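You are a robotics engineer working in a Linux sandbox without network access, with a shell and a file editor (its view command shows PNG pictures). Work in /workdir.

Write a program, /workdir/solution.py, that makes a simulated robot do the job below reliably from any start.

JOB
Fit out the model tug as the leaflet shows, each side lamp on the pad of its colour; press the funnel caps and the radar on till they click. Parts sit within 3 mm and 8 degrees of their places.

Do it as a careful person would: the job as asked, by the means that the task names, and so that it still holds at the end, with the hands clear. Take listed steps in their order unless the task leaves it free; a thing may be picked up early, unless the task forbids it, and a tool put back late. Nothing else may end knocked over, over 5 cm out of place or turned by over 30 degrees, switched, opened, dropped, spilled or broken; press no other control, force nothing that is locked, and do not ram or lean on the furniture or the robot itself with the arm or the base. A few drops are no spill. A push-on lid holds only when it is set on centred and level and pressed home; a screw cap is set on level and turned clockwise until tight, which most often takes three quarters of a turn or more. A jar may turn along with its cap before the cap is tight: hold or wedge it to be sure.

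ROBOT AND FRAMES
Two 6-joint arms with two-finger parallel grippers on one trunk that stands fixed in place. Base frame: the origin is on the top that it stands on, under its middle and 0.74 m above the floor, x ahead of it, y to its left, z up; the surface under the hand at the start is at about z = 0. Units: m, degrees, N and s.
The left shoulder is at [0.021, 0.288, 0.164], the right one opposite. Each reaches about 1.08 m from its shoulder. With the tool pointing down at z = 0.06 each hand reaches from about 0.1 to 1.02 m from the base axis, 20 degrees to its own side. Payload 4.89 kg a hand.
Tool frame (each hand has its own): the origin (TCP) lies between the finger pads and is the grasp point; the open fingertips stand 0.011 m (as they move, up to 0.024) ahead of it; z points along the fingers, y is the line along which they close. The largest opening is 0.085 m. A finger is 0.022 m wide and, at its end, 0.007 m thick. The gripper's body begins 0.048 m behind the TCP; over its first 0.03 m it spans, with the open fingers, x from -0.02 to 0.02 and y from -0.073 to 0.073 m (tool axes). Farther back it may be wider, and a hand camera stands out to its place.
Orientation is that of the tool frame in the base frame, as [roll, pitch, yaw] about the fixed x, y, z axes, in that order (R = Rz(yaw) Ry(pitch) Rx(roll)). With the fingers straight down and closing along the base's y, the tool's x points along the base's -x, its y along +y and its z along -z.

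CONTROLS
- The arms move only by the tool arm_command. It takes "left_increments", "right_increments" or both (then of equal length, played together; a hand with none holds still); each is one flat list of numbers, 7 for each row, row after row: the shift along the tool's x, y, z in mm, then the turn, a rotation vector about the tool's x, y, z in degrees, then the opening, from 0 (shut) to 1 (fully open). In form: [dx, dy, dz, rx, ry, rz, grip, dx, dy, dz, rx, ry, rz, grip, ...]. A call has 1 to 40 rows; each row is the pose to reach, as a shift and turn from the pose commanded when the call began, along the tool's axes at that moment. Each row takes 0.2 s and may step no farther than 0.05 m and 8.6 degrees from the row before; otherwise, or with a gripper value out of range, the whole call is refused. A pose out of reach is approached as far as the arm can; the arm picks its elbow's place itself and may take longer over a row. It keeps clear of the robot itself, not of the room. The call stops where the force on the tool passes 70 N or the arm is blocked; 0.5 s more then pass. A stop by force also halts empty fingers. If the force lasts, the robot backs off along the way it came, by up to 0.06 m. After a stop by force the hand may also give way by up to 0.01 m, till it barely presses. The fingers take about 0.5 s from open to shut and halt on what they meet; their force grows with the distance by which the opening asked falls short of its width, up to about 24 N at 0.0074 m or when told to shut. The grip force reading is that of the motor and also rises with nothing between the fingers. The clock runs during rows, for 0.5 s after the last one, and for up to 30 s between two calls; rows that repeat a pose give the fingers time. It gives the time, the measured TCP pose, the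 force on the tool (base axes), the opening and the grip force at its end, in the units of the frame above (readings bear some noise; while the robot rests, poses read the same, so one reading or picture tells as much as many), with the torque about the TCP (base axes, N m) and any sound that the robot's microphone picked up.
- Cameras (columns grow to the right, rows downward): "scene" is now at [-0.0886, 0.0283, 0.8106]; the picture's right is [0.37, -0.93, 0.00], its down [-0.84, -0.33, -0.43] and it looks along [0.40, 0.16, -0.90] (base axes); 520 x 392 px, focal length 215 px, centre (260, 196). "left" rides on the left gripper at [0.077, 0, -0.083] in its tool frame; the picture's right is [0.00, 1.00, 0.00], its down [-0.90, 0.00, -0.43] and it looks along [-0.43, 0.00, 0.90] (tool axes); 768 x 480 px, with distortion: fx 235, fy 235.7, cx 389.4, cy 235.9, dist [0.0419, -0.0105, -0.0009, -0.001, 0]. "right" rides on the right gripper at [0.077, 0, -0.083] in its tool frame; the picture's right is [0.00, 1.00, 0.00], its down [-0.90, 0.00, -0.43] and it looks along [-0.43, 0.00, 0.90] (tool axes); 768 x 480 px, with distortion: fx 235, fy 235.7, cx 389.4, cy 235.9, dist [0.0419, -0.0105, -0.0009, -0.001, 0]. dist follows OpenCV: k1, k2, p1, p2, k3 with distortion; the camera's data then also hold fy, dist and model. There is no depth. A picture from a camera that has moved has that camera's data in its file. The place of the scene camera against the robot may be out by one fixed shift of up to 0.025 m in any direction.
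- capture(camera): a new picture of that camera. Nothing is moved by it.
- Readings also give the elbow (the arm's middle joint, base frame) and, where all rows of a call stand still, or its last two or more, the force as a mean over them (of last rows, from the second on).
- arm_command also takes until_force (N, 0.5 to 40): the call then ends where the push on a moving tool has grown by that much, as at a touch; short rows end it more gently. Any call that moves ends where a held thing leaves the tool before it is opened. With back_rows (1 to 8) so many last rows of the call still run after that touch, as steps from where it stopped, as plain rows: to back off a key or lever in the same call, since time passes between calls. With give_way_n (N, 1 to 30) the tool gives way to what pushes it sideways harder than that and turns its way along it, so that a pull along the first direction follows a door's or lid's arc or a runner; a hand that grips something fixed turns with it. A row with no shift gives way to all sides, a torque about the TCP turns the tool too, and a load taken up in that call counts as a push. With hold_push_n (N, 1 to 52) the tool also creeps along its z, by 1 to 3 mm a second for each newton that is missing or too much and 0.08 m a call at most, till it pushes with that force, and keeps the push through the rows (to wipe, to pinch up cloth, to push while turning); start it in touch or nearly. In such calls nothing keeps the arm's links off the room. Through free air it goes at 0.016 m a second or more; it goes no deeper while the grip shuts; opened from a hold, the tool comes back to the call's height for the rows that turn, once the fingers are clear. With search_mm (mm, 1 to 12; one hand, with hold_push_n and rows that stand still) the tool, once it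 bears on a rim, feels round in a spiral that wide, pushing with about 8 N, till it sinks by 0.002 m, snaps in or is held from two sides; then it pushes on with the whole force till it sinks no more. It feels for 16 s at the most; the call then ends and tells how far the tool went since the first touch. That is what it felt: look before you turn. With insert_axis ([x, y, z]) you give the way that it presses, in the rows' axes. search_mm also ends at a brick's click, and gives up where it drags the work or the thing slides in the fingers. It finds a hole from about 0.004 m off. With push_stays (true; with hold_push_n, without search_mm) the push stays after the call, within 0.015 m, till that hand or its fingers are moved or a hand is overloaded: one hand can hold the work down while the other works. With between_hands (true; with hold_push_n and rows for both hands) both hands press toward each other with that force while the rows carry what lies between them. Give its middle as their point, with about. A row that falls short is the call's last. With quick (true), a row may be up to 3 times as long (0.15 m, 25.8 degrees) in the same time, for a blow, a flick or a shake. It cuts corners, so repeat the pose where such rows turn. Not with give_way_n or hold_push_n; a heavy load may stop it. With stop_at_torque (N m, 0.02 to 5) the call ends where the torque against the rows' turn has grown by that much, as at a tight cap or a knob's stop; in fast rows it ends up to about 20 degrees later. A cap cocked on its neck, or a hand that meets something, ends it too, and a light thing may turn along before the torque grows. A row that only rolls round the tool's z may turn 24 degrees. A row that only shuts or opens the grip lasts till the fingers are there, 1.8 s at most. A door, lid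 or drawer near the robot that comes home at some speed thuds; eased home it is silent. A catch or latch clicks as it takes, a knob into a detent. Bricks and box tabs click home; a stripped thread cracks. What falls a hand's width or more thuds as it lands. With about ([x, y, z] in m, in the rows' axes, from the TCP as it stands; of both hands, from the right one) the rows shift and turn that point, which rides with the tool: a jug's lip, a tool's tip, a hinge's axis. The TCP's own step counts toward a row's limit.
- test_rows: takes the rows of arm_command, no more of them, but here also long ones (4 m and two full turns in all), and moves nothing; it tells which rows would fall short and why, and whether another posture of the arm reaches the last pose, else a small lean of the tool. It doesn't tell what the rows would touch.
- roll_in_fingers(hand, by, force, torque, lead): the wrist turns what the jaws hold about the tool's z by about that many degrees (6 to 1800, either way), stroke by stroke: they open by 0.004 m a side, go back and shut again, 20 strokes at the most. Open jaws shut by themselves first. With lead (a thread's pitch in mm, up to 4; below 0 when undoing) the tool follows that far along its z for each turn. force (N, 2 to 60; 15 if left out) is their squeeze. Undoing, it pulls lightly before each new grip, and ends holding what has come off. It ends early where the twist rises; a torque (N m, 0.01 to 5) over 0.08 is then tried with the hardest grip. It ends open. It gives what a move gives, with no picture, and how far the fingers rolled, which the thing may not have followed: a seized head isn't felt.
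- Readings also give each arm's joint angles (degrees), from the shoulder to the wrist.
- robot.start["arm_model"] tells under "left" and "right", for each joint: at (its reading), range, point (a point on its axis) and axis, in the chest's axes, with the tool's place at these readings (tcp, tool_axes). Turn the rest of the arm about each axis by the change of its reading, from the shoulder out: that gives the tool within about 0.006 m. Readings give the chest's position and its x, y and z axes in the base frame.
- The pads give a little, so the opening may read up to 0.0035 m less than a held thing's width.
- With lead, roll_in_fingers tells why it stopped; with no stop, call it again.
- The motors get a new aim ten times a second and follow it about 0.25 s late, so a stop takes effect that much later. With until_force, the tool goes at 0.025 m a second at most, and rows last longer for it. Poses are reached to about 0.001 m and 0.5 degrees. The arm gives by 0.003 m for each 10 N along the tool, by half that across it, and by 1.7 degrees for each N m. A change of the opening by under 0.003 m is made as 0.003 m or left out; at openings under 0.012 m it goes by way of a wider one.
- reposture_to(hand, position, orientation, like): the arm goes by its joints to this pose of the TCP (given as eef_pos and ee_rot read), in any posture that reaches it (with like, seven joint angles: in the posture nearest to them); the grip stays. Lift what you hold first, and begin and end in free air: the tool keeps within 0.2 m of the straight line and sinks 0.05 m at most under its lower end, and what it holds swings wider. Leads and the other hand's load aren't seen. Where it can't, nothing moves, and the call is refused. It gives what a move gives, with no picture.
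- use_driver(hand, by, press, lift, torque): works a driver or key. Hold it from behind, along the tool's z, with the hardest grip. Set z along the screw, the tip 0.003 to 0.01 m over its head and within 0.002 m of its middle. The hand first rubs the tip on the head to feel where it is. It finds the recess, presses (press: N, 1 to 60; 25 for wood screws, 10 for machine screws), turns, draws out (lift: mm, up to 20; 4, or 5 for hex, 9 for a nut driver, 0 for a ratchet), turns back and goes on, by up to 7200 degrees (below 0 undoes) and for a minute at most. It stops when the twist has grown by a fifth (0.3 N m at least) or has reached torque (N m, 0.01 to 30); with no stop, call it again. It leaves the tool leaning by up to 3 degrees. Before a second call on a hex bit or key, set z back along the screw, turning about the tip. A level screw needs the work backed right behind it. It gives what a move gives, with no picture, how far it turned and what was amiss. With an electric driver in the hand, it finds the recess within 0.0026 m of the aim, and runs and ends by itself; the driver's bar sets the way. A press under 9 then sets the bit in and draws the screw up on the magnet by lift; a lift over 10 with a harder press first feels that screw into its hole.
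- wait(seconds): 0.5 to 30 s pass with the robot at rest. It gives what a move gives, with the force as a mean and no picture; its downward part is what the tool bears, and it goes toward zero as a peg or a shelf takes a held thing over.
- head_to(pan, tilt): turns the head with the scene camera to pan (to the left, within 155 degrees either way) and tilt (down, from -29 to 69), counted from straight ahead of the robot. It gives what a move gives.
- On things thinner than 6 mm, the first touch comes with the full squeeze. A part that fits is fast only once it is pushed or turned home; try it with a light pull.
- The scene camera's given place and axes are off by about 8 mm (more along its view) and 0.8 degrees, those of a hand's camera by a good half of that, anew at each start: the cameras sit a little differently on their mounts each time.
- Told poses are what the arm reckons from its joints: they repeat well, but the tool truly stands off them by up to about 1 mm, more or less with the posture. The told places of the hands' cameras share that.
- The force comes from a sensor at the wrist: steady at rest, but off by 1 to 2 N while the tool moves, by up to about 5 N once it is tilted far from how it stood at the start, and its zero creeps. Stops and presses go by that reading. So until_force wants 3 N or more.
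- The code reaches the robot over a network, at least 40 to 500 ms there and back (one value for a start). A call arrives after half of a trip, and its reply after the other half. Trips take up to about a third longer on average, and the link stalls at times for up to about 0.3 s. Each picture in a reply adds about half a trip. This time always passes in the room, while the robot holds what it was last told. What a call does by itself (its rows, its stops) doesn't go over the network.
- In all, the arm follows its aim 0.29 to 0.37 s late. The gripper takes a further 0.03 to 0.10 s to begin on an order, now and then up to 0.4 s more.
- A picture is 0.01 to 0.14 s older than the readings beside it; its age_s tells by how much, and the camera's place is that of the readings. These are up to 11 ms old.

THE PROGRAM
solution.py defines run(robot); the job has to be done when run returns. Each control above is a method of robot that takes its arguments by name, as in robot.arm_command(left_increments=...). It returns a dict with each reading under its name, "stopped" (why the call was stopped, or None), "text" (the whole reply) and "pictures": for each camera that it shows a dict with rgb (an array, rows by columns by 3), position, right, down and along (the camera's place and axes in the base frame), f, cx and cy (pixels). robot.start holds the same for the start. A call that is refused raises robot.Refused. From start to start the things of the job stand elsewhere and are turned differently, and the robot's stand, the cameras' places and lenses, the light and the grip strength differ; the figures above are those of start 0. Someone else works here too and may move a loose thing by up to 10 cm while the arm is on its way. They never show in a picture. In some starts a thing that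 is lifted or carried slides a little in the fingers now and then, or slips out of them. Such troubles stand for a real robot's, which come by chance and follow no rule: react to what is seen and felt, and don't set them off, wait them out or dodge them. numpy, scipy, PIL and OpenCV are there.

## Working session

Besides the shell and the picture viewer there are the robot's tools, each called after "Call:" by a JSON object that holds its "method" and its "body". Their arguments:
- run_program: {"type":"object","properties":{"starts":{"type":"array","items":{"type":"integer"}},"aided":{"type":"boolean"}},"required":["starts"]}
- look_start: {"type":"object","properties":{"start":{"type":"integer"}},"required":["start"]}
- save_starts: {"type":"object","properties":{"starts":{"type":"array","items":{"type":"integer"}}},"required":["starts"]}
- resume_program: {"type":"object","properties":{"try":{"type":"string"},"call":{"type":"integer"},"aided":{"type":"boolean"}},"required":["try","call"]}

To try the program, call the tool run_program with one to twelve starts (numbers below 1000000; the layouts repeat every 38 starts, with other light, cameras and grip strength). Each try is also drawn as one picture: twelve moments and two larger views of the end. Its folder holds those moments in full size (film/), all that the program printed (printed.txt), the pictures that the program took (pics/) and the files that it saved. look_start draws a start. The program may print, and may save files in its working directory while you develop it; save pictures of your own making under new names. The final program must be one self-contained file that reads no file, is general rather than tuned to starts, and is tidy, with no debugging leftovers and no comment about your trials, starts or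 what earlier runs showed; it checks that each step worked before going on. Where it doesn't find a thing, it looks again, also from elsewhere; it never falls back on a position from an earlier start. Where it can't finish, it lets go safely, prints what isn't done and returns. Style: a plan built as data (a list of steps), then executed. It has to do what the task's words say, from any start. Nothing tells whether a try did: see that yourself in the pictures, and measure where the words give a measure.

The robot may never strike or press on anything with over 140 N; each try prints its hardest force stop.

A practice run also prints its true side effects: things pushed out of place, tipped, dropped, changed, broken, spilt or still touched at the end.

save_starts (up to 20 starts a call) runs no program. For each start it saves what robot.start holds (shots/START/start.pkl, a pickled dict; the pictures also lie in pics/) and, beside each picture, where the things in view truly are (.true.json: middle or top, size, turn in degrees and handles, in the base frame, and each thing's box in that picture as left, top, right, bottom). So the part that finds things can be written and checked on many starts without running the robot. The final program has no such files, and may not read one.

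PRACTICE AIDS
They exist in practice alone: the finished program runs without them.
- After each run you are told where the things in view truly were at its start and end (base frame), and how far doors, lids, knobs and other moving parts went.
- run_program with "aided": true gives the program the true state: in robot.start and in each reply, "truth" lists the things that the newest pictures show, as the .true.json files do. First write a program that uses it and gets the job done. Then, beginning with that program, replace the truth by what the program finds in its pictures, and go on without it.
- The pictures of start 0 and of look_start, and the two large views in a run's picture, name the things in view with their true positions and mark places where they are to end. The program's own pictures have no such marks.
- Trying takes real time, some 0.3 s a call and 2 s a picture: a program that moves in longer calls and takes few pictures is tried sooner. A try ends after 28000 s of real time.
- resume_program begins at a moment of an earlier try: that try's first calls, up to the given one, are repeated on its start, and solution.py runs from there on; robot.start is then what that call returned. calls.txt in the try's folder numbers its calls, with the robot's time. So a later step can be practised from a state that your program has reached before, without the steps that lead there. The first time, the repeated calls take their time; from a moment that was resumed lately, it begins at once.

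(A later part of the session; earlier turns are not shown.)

View /workdir/tmp/a.png

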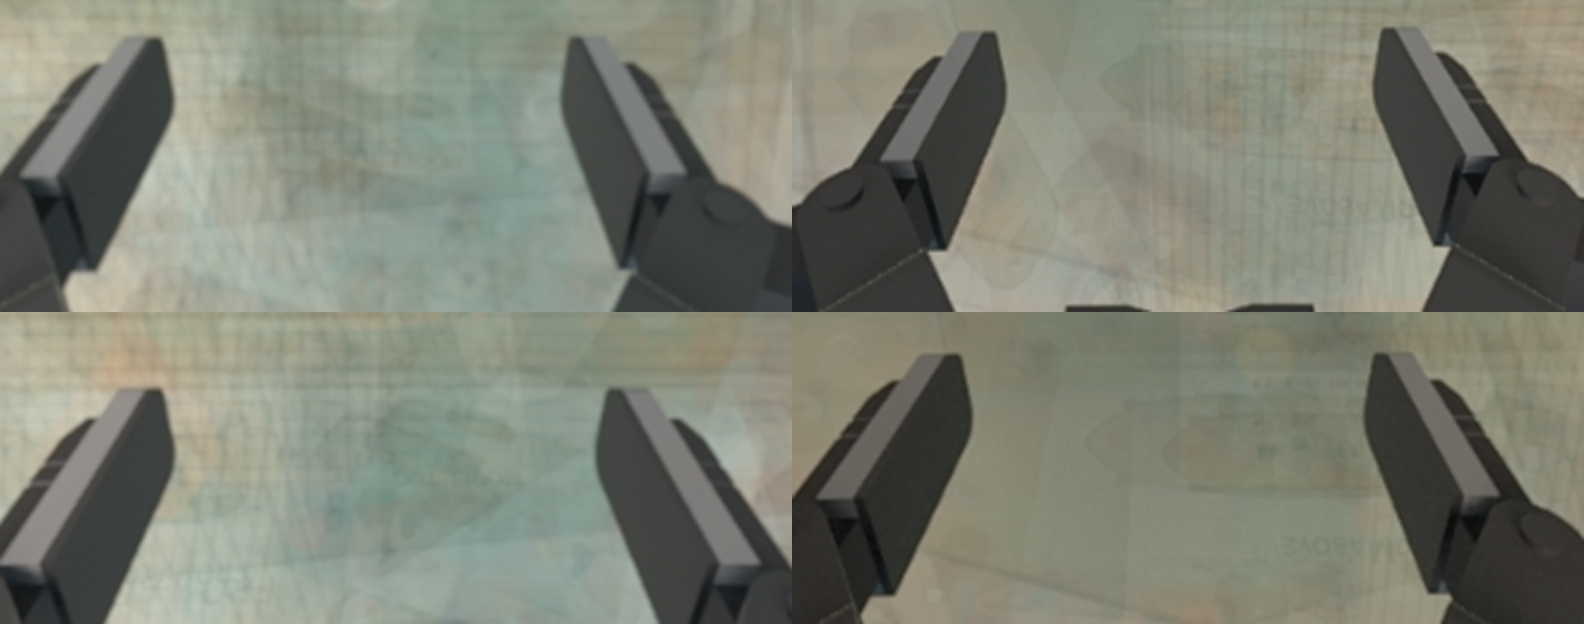

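```bash
cd /workdir; ls; cat src/a_base.py; cat src/b_kin.py
```

```text
data
lib0.py
pics
runs
shots
solution.py
src
start0
tmp
import itertools
from dataclasses import dataclass, field

import cv2
import numpy as np
from scipy import ndimage
from scipy.optimize import least_squares
from scipy.spatial import ConvexHull
from scipy.spatial.transform import Rotation

MM = 0.001
UP = np.array([0.0, 0.0, 1.0])


# ---------------------------------------------------------------- poses (4 x 4 matrices)

def pose(position=(0, 0, 0), rotation=np.eye(3)):
    T = np.eye(4)
    T[:3, :3], T[:3, 3] = rotation, position
    return T


def rot(axis, degrees):
    """The turn about the x, y or z axis."""
    c, s = np.cos(np.radians(degrees)), np.sin(np.radians(degrees))
    return np.array({"x": [[1, 0, 0], [0, c, -s], [0, s, c]],
                     "y": [[c, 0, s], [0, 1, 0], [-s, 0, c]],
                     "z": [[c, -s, 0], [s, c, 0], [0, 0, 1]]}[axis], float)


def turn(axis, degrees):
    return pose(rotation=rot(axis, degrees))


def inverse(T):
    return pose(-T[:3, :3].T @ T[:3, 3], T[:3, :3].T)


def apply(T, points):
    return np.asarray(points) @ T[:3, :3].T + T[:3, 3]


def shifted(T, shift):
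    return pose(T[:3, 3] + shift, T[:3, :3])


def rotvec(R):
    return Rotation.from_matrix(R).as_rotvec()


def from_rotvec(v):
    return cv2.Rodrigues(np.asarray(v, float))[0]


def unit(v):
    return v / np.maximum(np.linalg.norm(v, axis=-1, keepdims=True), 1e-12)


def angle_between(a, b):
    return np.degrees(np.arccos(np.clip(unit(a) @ unit(b), -1, 1)))


def distance(A, B):
    return np.linalg.norm(A[:3, 3] - B[:3, 3])


def heading(v):
    return np.degrees(np.arctan2(v[1], v[0]))


def wrap(degrees):
    return (degrees + 180) % 360 - 180


def between(A, B, t):
    """The pose at the fraction t of the straight way from A to B."""
    return pose((1 - t) * A[:3, 3] + t * B[:3, 3], A[:3, :3] @ from_rotvec(t * rotvec(A[:3, :3].T @ B[:3, :3])))


def tool_down(position, yaw=0.0, lean=0.0, roll=0.0):
    """A tool pose with the fingers down and the camera behind them, seen along yaw; lean swings them to the camera's side."""
    return pose(position, rot("z", yaw) @ rot("y", lean) @ rot("x", roll) @ np.diag([-1.0, 1.0, -1.0]))


# ---------------------------------------------------------------- the arms' kinematics

SIDES = {"left": 1, "right": -1}
BASE_XY, SHOULDER_Z = np.array([0.06, 0.42]), 0.164
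UPPER_ARM, FOREARM, WRIST_OFFSET, WRIST_LINK, HAND_LENGTH = 0.425, 0.392, 0.134, 0.1, 0.242
JOINT_LOW = np.array([-60, -60, 12, -60, 15, -168])
JOINT_HIGH = np.array([110, 100, 160, 265, 165, 168])
PARK_JOINTS = np.array([40.0, -5.0, 35.0, 30.0, 90.0, 40.0])


def mirrored(T, side):
    """The right arm is the mirror image of the left one."""
    M = np.diag([1.0, side, 1.0, 1.0])
    return M @ T @ M


def arm_frames(q):
    """The left arm's joint centres, from the base out, and its tool pose at the joint angles q."""
    q1, q2, q3, q4, q5, q6 = np.radians(q)
    ahead, across = np.array([np.cos(q1), -np.sin(q1), 0]), np.array([np.sin(q1), np.cos(q1), 0])
    top = np.array([*BASE_XY, SHOULDER_Z])
    elbow = top + UPPER_ARM * (np.sin(q2) * ahead + np.cos(q2) * UP)
    wrist = elbow + FOREARM * (np.sin(q2 + q3) * ahead + np.cos(q2 + q3) * UP)
    pitch = q4 - q2 - q3
    link = np.cos(pitch) * ahead + np.sin(pitch) * UP
    z = np.sin(q5) * np.cross(across, link) - np.cos(q5) * across
    x = -np.cos(q6) * link + np.sin(q6) * np.cross(z, link)
    flange = wrist - WRIST_OFFSET * across + WRIST_LINK * link
    tool = pose(flange + HAND_LENGTH * z, np.c_[x, np.cross(z, x), z])
    inward = -WRIST_OFFSET * across
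    return np.array([top, top + inward, elbow + inward, elbow, wrist, wrist + inward, flange]), tool


def forward(q, side):
    return mirrored(arm_frames(q)[1], side)


def joints_for(T, side):
    """The joint angles (elbow up, wrist ahead) that give the tool pose T, or None."""
    T = mirrored(T, side)
    x, z = T[:3, 0], T[:3, 2]
    flange = T[:3, 3] - HAND_LENGTH * z - [*BASE_XY, SHOULDER_Z]
    radius = np.hypot(*flange[:2])
    if radius < WRIST_OFFSET + 0.03:
        return None
    q1 = -np.arctan2(flange[1], flange[0]) - np.arcsin(WRIST_OFFSET / radius)
    ahead, across = np.array([np.cos(q1), -np.sin(q1), 0]), np.array([np.sin(q1), np.cos(q1), 0])
    link = unit(np.cross(z, across))
    wrist = flange - WRIST_LINK * link
    out, high = wrist @ ahead, wrist[2]
    bend = (out ** 2 + high ** 2 - UPPER_ARM ** 2 - FOREARM ** 2) / (2 * UPPER_ARM * FOREARM)
    if abs(bend) > 1:
        return None
    q3 = np.arccos(bend)
    q2 = np.arctan2(out, high) - np.arctan2(FOREARM * np.sin(q3), UPPER_ARM + FOREARM * np.cos(q3))
    q = np.degrees([q1, q2, q3, q2 + q3 + np.arctan2(link[2], link @ ahead), np.arccos(-z @ across),
                    np.arctan2(x @ np.cross(z, link), -x @ link)])
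    return q if np.all(q >= JOINT_LOW) and np.all(q <= JOINT_HIGH) else None
```

```bash
cd /workdir; cat tmp/xlib.py; cat tmp/ba.py; cat tmp/truth.py; cat solution.py | tail -80; ls data runs tmp
```

```text
import pickle,time
np.set_printoptions(precision=2,suppress=True,linewidth=200)
class X:
    def __init__(s,robot):
        s.r=robot; s.last=robot.start; s.grip={'left':1.,'right':1.}; s.shots=[]; s.cmd={h:s.pose(h) for h in SIDES}
    def pose(s,h): return pose(s.last[h+'_eef_pos'],Rotation.from_euler('xyz',s.last[h+'_ee_rot'],degrees=True).as_matrix())
    def rows(s,h,path,base):
        rows=[]
        for T in path:
            D=inverse(base)@T; rows+=[float(v) for v in [*(D[:3,3]*1000),*np.degrees(rotvec(D[:3,:3])),s.grip[h]]]
        return rows
    def play(s,h,path,track=False,**kw):
        for i in range(0,len(path),18):
            seg=path[i:i+18]
            s.last=s.r.arm_command(**{h+'_increments':s.rows(h,seg,s.cmd[h] if track else s.pose(h))},**kw); s.cmd[h]=seg[-1]
            if s.last['stopped']: print('STOP',s.last['stopped']); s.cmd[h]=s.pose(h); break
        return s.last
    def line(s,h,T,step=0.045,hold=0,grip=None,**kw):
        if grip is not None: s.grip[h]=grip
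        A=s.pose(h); n=int(max(1,np.ceil(distance(A,T)/step),np.ceil(np.degrees(np.linalg.norm(rotvec(A[:3,:3].T@T[:3,:3])))/8)))
        return s.play(h,[between(A,T,min(1,i/n)) for i in range(1,n+1+hold)],**kw)
    def q(s,h): return np.array(s.last[h+'_joint angles'])[[0,1,3,4,5,6]]
    def goto(s,h,T,hold=1,grip=None):
        if grip is not None: s.grip[h]=grip
        a=s.q(h); b=joints_for(T,SIDES[h]); assert b is not None
        for n in range(1,200):
            P=[forward(a+(b-a)*i/n,SIDES[h]) for i in range(n+1)]
            if all(distance(A,B)<0.046 and np.degrees(np.linalg.norm(rotvec(A[:3,:3].T@B[:3,:3])))<8 for A,B in zip(P,P[1:])): break
        return s.play(h,P[1:]+[T]*hold)
    def park(s,h): return s.goto(h,forward(PARK_JOINTS,SIDES[h]),hold=0)
    def snap(s,h,tag=''):
        r=s.r.capture(camera=h)
        pic=dict(r['pictures'][h]); pic['tag']=tag; pic['hand']=h; pic['truth']=r.get('truth')
        if h!='scene': T=s.pose(h); pic['tcp'],pic['R']=T[:3,3],T[:3,:3]; pic['width']=s.last[h+'_grip_width']
        s.shots.append(pic); return r
    def save(s): pickle.dump(s.shots,open('shots.pkl','wb'))
import pickle,cv2,numpy as np,sys,time
from scipy.spatial.transform import Rotation as Ro
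from scipy.optimize import least_squares
np.set_printoptions(precision=2,suppress=True,linewidth=200)
def told(p): return np.array(p['position']),np.c_[p['right'],p['down'],p['along']]
def cam(p,x):
    t,R=told(p); return t+R@x[:3]*1e-3, R@Ro.from_rotvec(x[3:6],degrees=True).as_matrix()
def proj(p,c,P):
    d=(P-c[0])@c[1]; z=np.maximum(d[...,2],1e-3); x=d[...,0]/z; y=d[...,1]/z
    k1,k2,p1,p2,k3=p['dist']; r=np.minimum(x*x+y*y,4); f=1+k1*r+k2*r*r
    return np.stack([p['f']*(x*f+2*p1*x*y+p2*(r+2*x*x))+p['cx'], p['fy']*(y*f+p1*(r+2*y*y)+2*p2*x*y)+p['cy']],-1)
def rays(p,uv):
    K=np.array([[p['f'],0,p['cx']],[0,p['fy'],p['cy']],[0,0,1]])
    n=cv2.undistortPointsIter(np.array(uv,float).reshape(-1,1,2),K,p['dist'],None,None,(3,30,1e-9)).reshape(-1,2)
    return np.c_[n,np.ones(len(n))]
RES=0.0008
def grid(z):
    X,Y=np.meshgrid(np.arange(0.05,0.52,RES),np.arange(-0.5,0.5,RES),indexing='ij'); return np.stack([X,Y,X*0+z],-1)
def tracks(S,x,z,rad):
    G=grid(z); O=[];M=[];U=[]
    for p in S:
        c=cam(p,x); uv=proj(p,c,G).astype('f4')
        g=np.log(p['rgb'].astype('f4').sum(2)+30)
        o=cv2.remap(g,uv[...,0],uv[...,1],cv2.INTER_CUBIC)
        d=G-c[0]; 
        m=(uv[...,0]>2)&(uv[...,0]<765)&(uv[...,1]>2)&(uv[...,1]<275)&(np.hypot(d[...,0],d[...,1])<-1.4*d[...,2])
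        o=cv2.GaussianBlur(o,(0,0),0.8)-cv2.GaussianBlur(o,(0,0),3)
        o=np.tanh(o/0.04)
        O.append(o);M.append(cv2.erode(m.astype('u1'),np.ones((35,35),'u1')));U.append(uv)
    T=[];h=15; used=np.ones(G.shape[:2],'u1')
    for i in np.argsort([p['position'][2] for p in S]):
        pts=cv2.goodFeaturesToTrack(O[i],150,0.02,18,mask=M[i]&used,blockSize=11)
        if pts is None: continue
        for c,r in pts.reshape(-1,2).astype(int):
            if min(r,c)<h+rad+1 or r>G.shape[0]-h-rad-2 or c>G.shape[1]-h-rad-2: continue
            t=[(i,U[i][r,c])]
            for j in range(len(S)):
                if j==i or not M[j][r,c]: continue
                s=cv2.matchTemplate(O[j][r-h-rad:r+h+rad+1,c-h-rad:c+h+rad+1],O[i][r-h:r+h+1,c-h:c+h+1],cv2.TM_CCOEFF_NORMED)
                a,b=np.unravel_index(s.argmax(),s.shape)
                if s[a,b]<0.7 or min(a,b)==0 or max(a,b)==2*rad: continue
                da=(s[a-1,b]-s[a+1,b])/(2*(s[a-1,b]+s[a+1,b]-2*s[a,b])); db=(s[a,b-1]-s[a,b+1])/(2*(s[a,b-1]+s[a,b+1]-2*s[a,b]))
                P=G[r,c]+np.array([a+da-rad,b+db-rad,0])*RES
                t.append((j,proj(S[j],cam(S[j],x),P)))
            if len(t)>=3: T.append(t); cv2.circle(used,(int(c),int(r)),14,0,-1)
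    return T
def solve(S,T,x,free=False,intr=False):
    v=np.array([j for t in T for j,u in t]); k=np.array([n for n,t in enumerate(T) for _ in t]); uv=np.array([u for t in T for j,u in t])
    w=np.ones(len(v)); n=len(S)
    def res(y,full=False):
        p=dict(S[0])
        if intr: p['f']*=1+y[6]*.01; p['fy']*=1+y[6]*.01; p['cx']+=y[7]; p['cy']+=y[8]; p['dist']=p['dist']+np.array([y[9]*.01,0,0,0,0])
        r=rays(p,uv); r/=np.linalg.norm(r,axis=1)[:,None]
        C=[cam(q,y[:6]) for q in S]
        if free: C=[(t+y[10+6*i:13+6*i]*1e-3,Ro.from_rotvec(y[13+6*i:16+6*i],degrees=True).as_matrix()@R) for i,(t,R) in enumerate(C)]
        o=np.array([c[0] for c in C])[v]; d=np.einsum('nij,nj->ni',np.array([c[1] for c in C])[v],r)
        Q=np.eye(3)-d[:,:,None]*d[:,None]
        A=np.zeros((len(T),3,3)); b=np.zeros((len(T),3)); np.add.at(A,k,Q*w[:,None,None]); np.add.at(b,k,np.einsum('nij,nj->ni',Q,o)*w[:,None])
        P=np.linalg.solve(A+1e-9*np.eye(3),b[...,None])[...,0]
        e=np.einsum('nij,nj->ni',Q,P[k]-o)/np.linalg.norm(P[k]-o,axis=1)[:,None]*235
        if full: return e,P
        pri=np.r_[y[:3]/20,y[3:6]/2,y[6:10]*.1]
        if free: pri=np.r_[pri,(y[10:].reshape(-1,6)/[.5,.5,.5,.1,.1,.1]).ravel()*.3]
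        return np.r_[(e*np.sqrt(w)[:,None]).ravel(),pri]
    y=np.r_[x[:6],np.zeros(4+6*n*free)]
    for sc in [3,1.5,.7,.4,.3,.3]:
        y=least_squares(res,y,max_nfev=4).x; e,P=res(y,1); en=np.linalg.norm(e,axis=1); w=1/(1+(en/sc)**2)**2+1e-4
    print('n',len(T),len(v),'med',np.median(en).round(3),'x',y[:10])
    if free: print(y[10:].reshape(-1,6))
    return y[:6],P,k,en
if __name__=='__main__':
    A=pickle.load(open(sys.argv[1],'rb'))
    for h in ['left','right']:
        S=[p for p in A if p['hand']==h and p['tag']=='cal']; x=np.zeros(6)
        for rad in (14,5):
            t0=time.time();T=tracks(S,x,0.006,rad); x,P,k,en=solve(S,T,x); print(time.time()-t0)
        T+=tracks(S,x,0.071,4)
        solve(S,T,x); solve(S,T,x,intr=True); x2,P,k,en=solve(S,T,x,free=True)
        print(np.histogram(P[:,2]*1000,np.arange(-3,12,1))[0],np.histogram(P[:,2]*1000,np.arange(65,80,1))[0])
        R=S[0]['R']; c=cam(S[0],x); print('cam in tool',R.T@(c[0]-S[0]['tcp'])*1000, R.T@(S[0]['position']-S[0]['tcp'])*1000)
import json,numpy as np
def truth(s):
    th={}
    for c in ['scene','left','right']:
        for t in json.load(open(f'/workdir/shots/{s%38}/pics/000_{c}.true.json'))['things']: th[(t['name'],tuple(t['centre']))]=t
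    return list(th.values())
    x, z = T[:3, 0], T[:3, 2]
    flange = T[:3, 3] - HAND_LENGTH * z - [*BASE_XY, SHOULDER_Z]
    radius = np.hypot(*flange[:2])
    if radius < WRIST_OFFSET + 0.03:
        return None
    q1 = -np.arctan2(flange[1], flange[0]) - np.arcsin(WRIST_OFFSET / radius)
    ahead, across = np.array([np.cos(q1), -np.sin(q1), 0]), np.array([np.sin(q1), np.cos(q1), 0])
    link = unit(np.cross(z, across))
    wrist = flange - WRIST_LINK * link
    out, high = wrist @ ahead, wrist[2]
    bend = (out ** 2 + high ** 2 - UPPER_ARM ** 2 - FOREARM ** 2) / (2 * UPPER_ARM * FOREARM)
    if abs(bend) > 1:
        return None
    q3 = np.arccos(bend)
    q2 = np.arctan2(out, high) - np.arctan2(FOREARM * np.sin(q3), UPPER_ARM + FOREARM * np.cos(q3))
    q = np.degrees([q1, q2, q3, q2 + q3 + np.arctan2(link[2], link @ ahead), np.arccos(-z @ across),
                    np.arctan2(x @ np.cross(z, link), -x @ link)])
    return q if np.all(q >= JOINT_LOW) and np.all(q <= JOINT_HIGH) else None

import pickle,time
np.set_printoptions(precision=2,suppress=True,linewidth=200)
class X:
    def __init__(s,robot):
        s.r=robot; s.last=robot.start; s.grip={'left':1.,'right':1.}; s.shots=[]; s.cmd={h:s.pose(h) for h in SIDES}
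    def pose(s,h): return pose(s.last[h+'_eef_pos'],Rotation.from_euler('xyz',s.last[h+'_ee_rot'],degrees=True).as_matrix())
    def rows(s,h,path,base):
        rows=[]
        for T in path:
            D=inverse(base)@T; rows+=[float(v) for v in [*(D[:3,3]*1000),*np.degrees(rotvec(D[:3,:3])),s.grip[h]]]
        return rows
    def play(s,h,path,track=False,**kw):
        for i in range(0,len(path),18):
            seg=path[i:i+18]
            s.last=s.r.arm_command(**{h+'_increments':s.rows(h,seg,s.cmd[h] if track else s.pose(h))},**kw); s.cmd[h]=seg[-1]
            if s.last['stopped']: print('STOP',s.last['stopped']); s.cmd[h]=s.pose(h); break
        return s.last
    def line(s,h,T,step=0.045,hold=0,grip=None,**kw):
        if grip is not None: s.grip[h]=grip
        A=s.pose(h); n=int(max(1,np.ceil(distance(A,T)/step),np.ceil(np.degrees(np.linalg.norm(rotvec(A[:3,:3].T@T[:3,:3])))/8)))
        return s.play(h,[between(A,T,min(1,i/n)) for i in range(1,n+1+hold)],**kw)
    def q(s,h): return np.array(s.last[h+'_joint angles'])[[0,1,3,4,5,6]]
    def goto(s,h,T,hold=1,grip=None):
        if grip is not None: s.grip[h]=grip
        a=s.q(h); b=joints_for(T,SIDES[h]); assert b is not None
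        for n in range(1,200):
            P=[forward(a+(b-a)*i/n,SIDES[h]) for i in range(n+1)]
            if all(distance(A,B)<0.046 and np.degrees(np.linalg.norm(rotvec(A[:3,:3].T@B[:3,:3])))<8 for A,B in zip(P,P[1:])): break
        return s.play(h,P[1:]+[T]*hold)
    def park(s,h): return s.goto(h,forward(PARK_JOINTS,SIDES[h]),hold=0)
    def snap(s,h,tag=''):
        r=s.r.capture(camera=h)
        pic=dict(r['pictures'][h]); pic['tag']=tag; pic['hand']=h; pic['truth']=r.get('truth')
        if h!='scene': T=s.pose(h); pic['tcp'],pic['R']=T[:3,3],T[:3,:3]; pic['width']=s.last[h+'_grip_width']
        s.shots.append(pic); return r
    def save(s): pickle.dump(s.shots,open('shots.pkl','wb'))
SURVEY=[(0.17,0.10,0.27,0,10,0),(0.28,0.13,0.25,0,-5,0),(0.41,0.10,0.26,0,15,0),(0.41,0.33,0.26,0,10,0),(0.30,0.36,0.26,0,25,0),(0.34,0.27,0.25,70,10,0),(0.33,0.30,0.26,-80,10,0),(0.30,0.08,0.25,-90,10,0),(0.24,0.16,0.25,70,5,0)]
def run(robot):
    b=X(robot); rng=np.random.default_rng(int(robot.start['left_eef_pos'][0]*1e4)); t0=time.time(); TT=[]
    def note(r):
        for t in r['truth']:
            if not any(u['name']==t['name'] and np.linalg.norm(np.subtract(u['centre'],t['centre']))<0.003 for u in TT): TT.append(t)
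    for h in SIDES: b.line(h,shifted(b.pose(h),[0,0,0.45-b.pose(h)[2,3]]))
    b.park('right'); b.park('left'); b.last=robot.wait(seconds=0.5)
    for h in SIDES: note(b.snap(h,'over'))
    for h,sg in SIDES.items():
        b.goto(h,tool_down([0.33,0.1*sg,0.3]),hold=0)
        for x,y,z,yaw,lean,roll in SURVEY:
            T=tool_down([0,0,0],yaw*sg,lean,roll*sg); T[:3,3]=np.array([x,y*sg,z])-T[:3,:3]@[0.077,0,-0.083]
            b.goto(h,T,hold=2); note(b.snap(h,'cal'))
        c=[t for t in TT if t['name']!='tug hull' and np.hypot(t['centre'][0]-.06,t['centre'][1]-.42*sg)>0.25 and 0.14<t['centre'][0]<0.47 and t['centre'][1]*sg>-0.1 and t['centre'][1]<0.4]
        c.sort(key=lambda t:rng.random()-(t['tilt']>20)-.5*(t['name'] in('funnel cap','radar','searchlight','mast')))
        for t in c[:2 if sg>0 else 3]:
            y0=rng.uniform(-60,60)
            for yaw in (y0-45,y0+45):
                T=tool_down([*t['centre'][:2],0.11],yaw)
                if joints_for(T,sg) is None: continue
                b.goto(h,T,hold=2); note(b.snap(h,'close '+t['name']))
        b.goto(h,tool_down([0.33,0.1*sg,0.3]),hold=0); b.park(h)
    pickle.dump(TT,open('truth.pkl','wb')); b.save()
    print(len(TT),'things',time.time()-t0)
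data:
s39.pkl
s42.pkl
s44.pkl
s45.pkl
s48.pkl
s51.pkl
s53.pkl
s55.pkl
s60.pkl
s61.pkl
s64.pkl
s66.pkl
s68.pkl
s69.pkl
s70.pkl
s75.pkl
t39.pkl
t42.pkl
t44.pkl
t45.pkl
t48.pkl
t51.pkl
t53.pkl
t55.pkl
t60.pkl
t61.pkl
t64.pkl
t66.pkl
t68.pkl
t69.pkl
t70.pkl
t75.pkl

runs:
002_start1
004_start0
005_start5
006_start33
007_start14
008_start42
008_start44
008_start51
008_start75
009_start39
009_start45
009_start48
009_start53
009_start55
009_start60
009_start61
009_start64
009_start66
009_start68
009_start69
009_start70

tmp:
a.png
b.png
ba.py
crops.py
leaf.py
leafA.png
leafB.png
m0.png
m1.png
room.py
t.py
truth.py
xlib.py
```

```bash
cd /workdir; cat > tmp/t.py <<'E'
import pickle,cv2,numpy as np
A=pickle.load(open('data/s39.pkl','rb'))
print([(i,p['hand'],p['tag']) for i,p in enumerate(A)])
for t in pickle.load(open('data/t39.pkl','rb')): print(t)
S=[p['rgb'] for p in A]
cv2.imwrite('tmp/a.png',np.vstack([np.hstack([S[0],S[2]]),np.hstack([S[3],S[6]]),np.hstack([S[11],S[-1]])])[...,::-1])
E
python tmp/t.py; ls runs/009_start39 runs/009_start39/film
```

```text
[(0, 'left', 'over'), (1, 'right', 'over'), (2, 'left', 'cal'), (3, 'left', 'cal'), (4, 'left', 'cal'), (5, 'left', 'cal'), (6, 'left', 'cal'), (7, 'left', 'cal'), (8, 'left', 'cal'), (9, 'left', 'cal'), (10, 'left', 'cal'), (11, 'left', 'close wheelhouse roof'), (12, 'left', 'close wheelhouse roof'), (13, 'left', 'close towing winch'), (14, 'left', 'close towing winch'), (15, 'right', 'cal'), (16, 'right', 'cal'), (17, 'right', 'cal'), (18, 'right', 'cal'), (19, 'right', 'cal'), (20, 'right', 'cal'), (21, 'right', 'cal'), (22, 'right', 'cal'), (23, 'right', 'cal'), (24, 'right', 'close radar'), (25, 'right', 'close radar'), (26, 'right', 'close funnel cap'), (27, 'right', 'close funnel cap'), (28, 'right', 'close funnel'),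 (29, 'right', 'close funnel')]
{'name': 'tug hull', 'centre': [0.2, 0.065, 0.046], 'size': [0.343, 0.109, 0.075], 'yaw': 105.0, 'tilt': 0, 'foot_top_z': [0.008, 0.083]}
{'name': 'deckhouse', 'centre': [0.203, 0.357, 0.027], 'size': [0.118, 0.058, 0.037], 'yaw': 63.0, 'tilt': 0, 'foot_top_z': [0.008, 0.045]}
{'name': 'wheelhouse', 'centre': [0.477, 0.37, 0.023], 'size': [0.049, 0.046, 0.038], 'yaw': 63.0, 'tilt': 10, 'foot_top_z': [-0.001, 0.047]}
{'name': 'funnel', 'centre': [0.205, -0.216, 0.032], 'size': [0.022, 0.022, 0.048], 'yaw': -165.0, 'tilt': 0, 'foot_top_z': [0.008, 0.056]}
{'name': 'funnel', 'centre': [0.344, -0.392, 0.032], 'size': [0.022, 0.022, 0.048], 'yaw': 96.0, 'tilt': 0, 'foot_top_z': [0.008, 0.056]}
{'name': 'wheelhouse roof', 'centre': [0.432, 0.178, 0.019], 'size': [0.062, 0.058, 0.021], 'yaw': 8.0, 'tilt': 0, 'foot_top_z': [0.008, 0.029]}
{'name': 'mast', 'centre': [0.388, -0.293, 0.039], 'size': [0.018, 0.018, 0.062], 'yaw': -163.0, 'tilt': 0, 'foot_top_z': [0.008, 0.071]}
{'name': 'searchlight', 'centre': [0.398, -0.385, 0.021], 'size': [0.014, 0.014, 0.027], 'yaw': -39.0, 'tilt': 0, 'foot_top_z': [0.008, 0.035]}
{'name': 'red side lamp', 'centre': [0.338, -0.142, 0.018], 'size': [0.013, 0.013, 0.02], 'yaw': 50.0, 'tilt': 0, 'foot_top_z': [0.008, 0.028]}
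{'name': 'green side lamp', 'centre': [0.453, -0.084, 0.018], 'size': [0.013, 0.013, 0.02], 'yaw': -1.0, 'tilt': 0, 'foot_top_z': [0.008, 0.028]}
{'name': 'towing winch', 'centre': [0.361, 0.362, 0.024], 'size': [0.028, 0.042, 0.032], 'yaw': -17.0, 'tilt': 0, 'foot_top_z': [0.008, 0.04]}
{'name': 'work boat', 'centre': [0.43, 0.289, 0.017], 'size': [0.024, 0.066, 0.018], 'yaw': 74.0, 'tilt': 0, 'foot_top_z': [0.008, 0.027]}
{'name': 'capstan', 'centre': [0.209, -0.394, 0.021], 'size': [0.022, 0.022, 0.025], 'yaw': 176.0, 'tilt': 0, 'foot_top_z': [0.008, 0.033]}
{'name': 'bollard', 'centre': [0.319, -0.251, 0.018], 'size': [0.016, 0.016, 0.02], 'yaw': -165.0, 'tilt': 0, 'foot_top_z': [0.008, 0.028]}
{'name': 'bollard', 'centre': [0.404, -0.257, 0.018], 'size': [0.016, 0.016, 0.02], 'yaw': -8.0, 'tilt': 0, 'foot_top_z': [0.008, 0.028]}
{'name': 'bollard', 'centre': [0.368, -0.18, 0.018], 'size': [0.016, 0.016, 0.02], 'yaw': -66.0, 'tilt': 0, 'foot_top_z': [0.008, 0.028]}
{'name': 'bollard', 'centre': [0.447, -0.207, 0.018], 'size': [0.016, 0.016, 0.02], 'yaw': 143.0, 'tilt': 0, 'foot_top_z': [0.008, 0.028]}
{'name': 'funnel cap', 'centre': [0.194, -0.301, 0.016], 'size': [0.023, 0.023, 0.016], 'yaw': -3.0, 'tilt': 0, 'foot_top_z': [0.008, 0.024]}
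{'name': 'funnel cap', 'centre': [0.28, -0.221, 0.016], 'size': [0.023, 0.023, 0.016], 'yaw': -108.0, 'tilt': 0, 'foot_top_z': [0.008, 0.024]}
{'name': 'radar', 'centre': [0.369, -0.002, 0.016], 'size': [0.016, 0.038, 0.02], 'yaw': -100.0, 'tilt': 90, 'foot_top_z': [0.008, 0.024]}
{'name': 'tug project board', 'centre': [0.321, -0.004, 0.004], 'size': [0.78, 0.28, 0.008], 'yaw': -89.0, 'tilt': 0, 'foot_top_z': [0.0, 0.008]}
runs/009_start39:
calls.txt
film
film.png
pics
printed.txt
shots.pkl
solution.py
truth.pkl

runs/009_start39/film:
00_0s.png
01_13s.png
02_19s.png
03_32s.png
04_46s.png
05_54s.png
06_66s.png
07_72s.png
08_85s.png
09_100s.png
10_108s.png
11_119s.png
```

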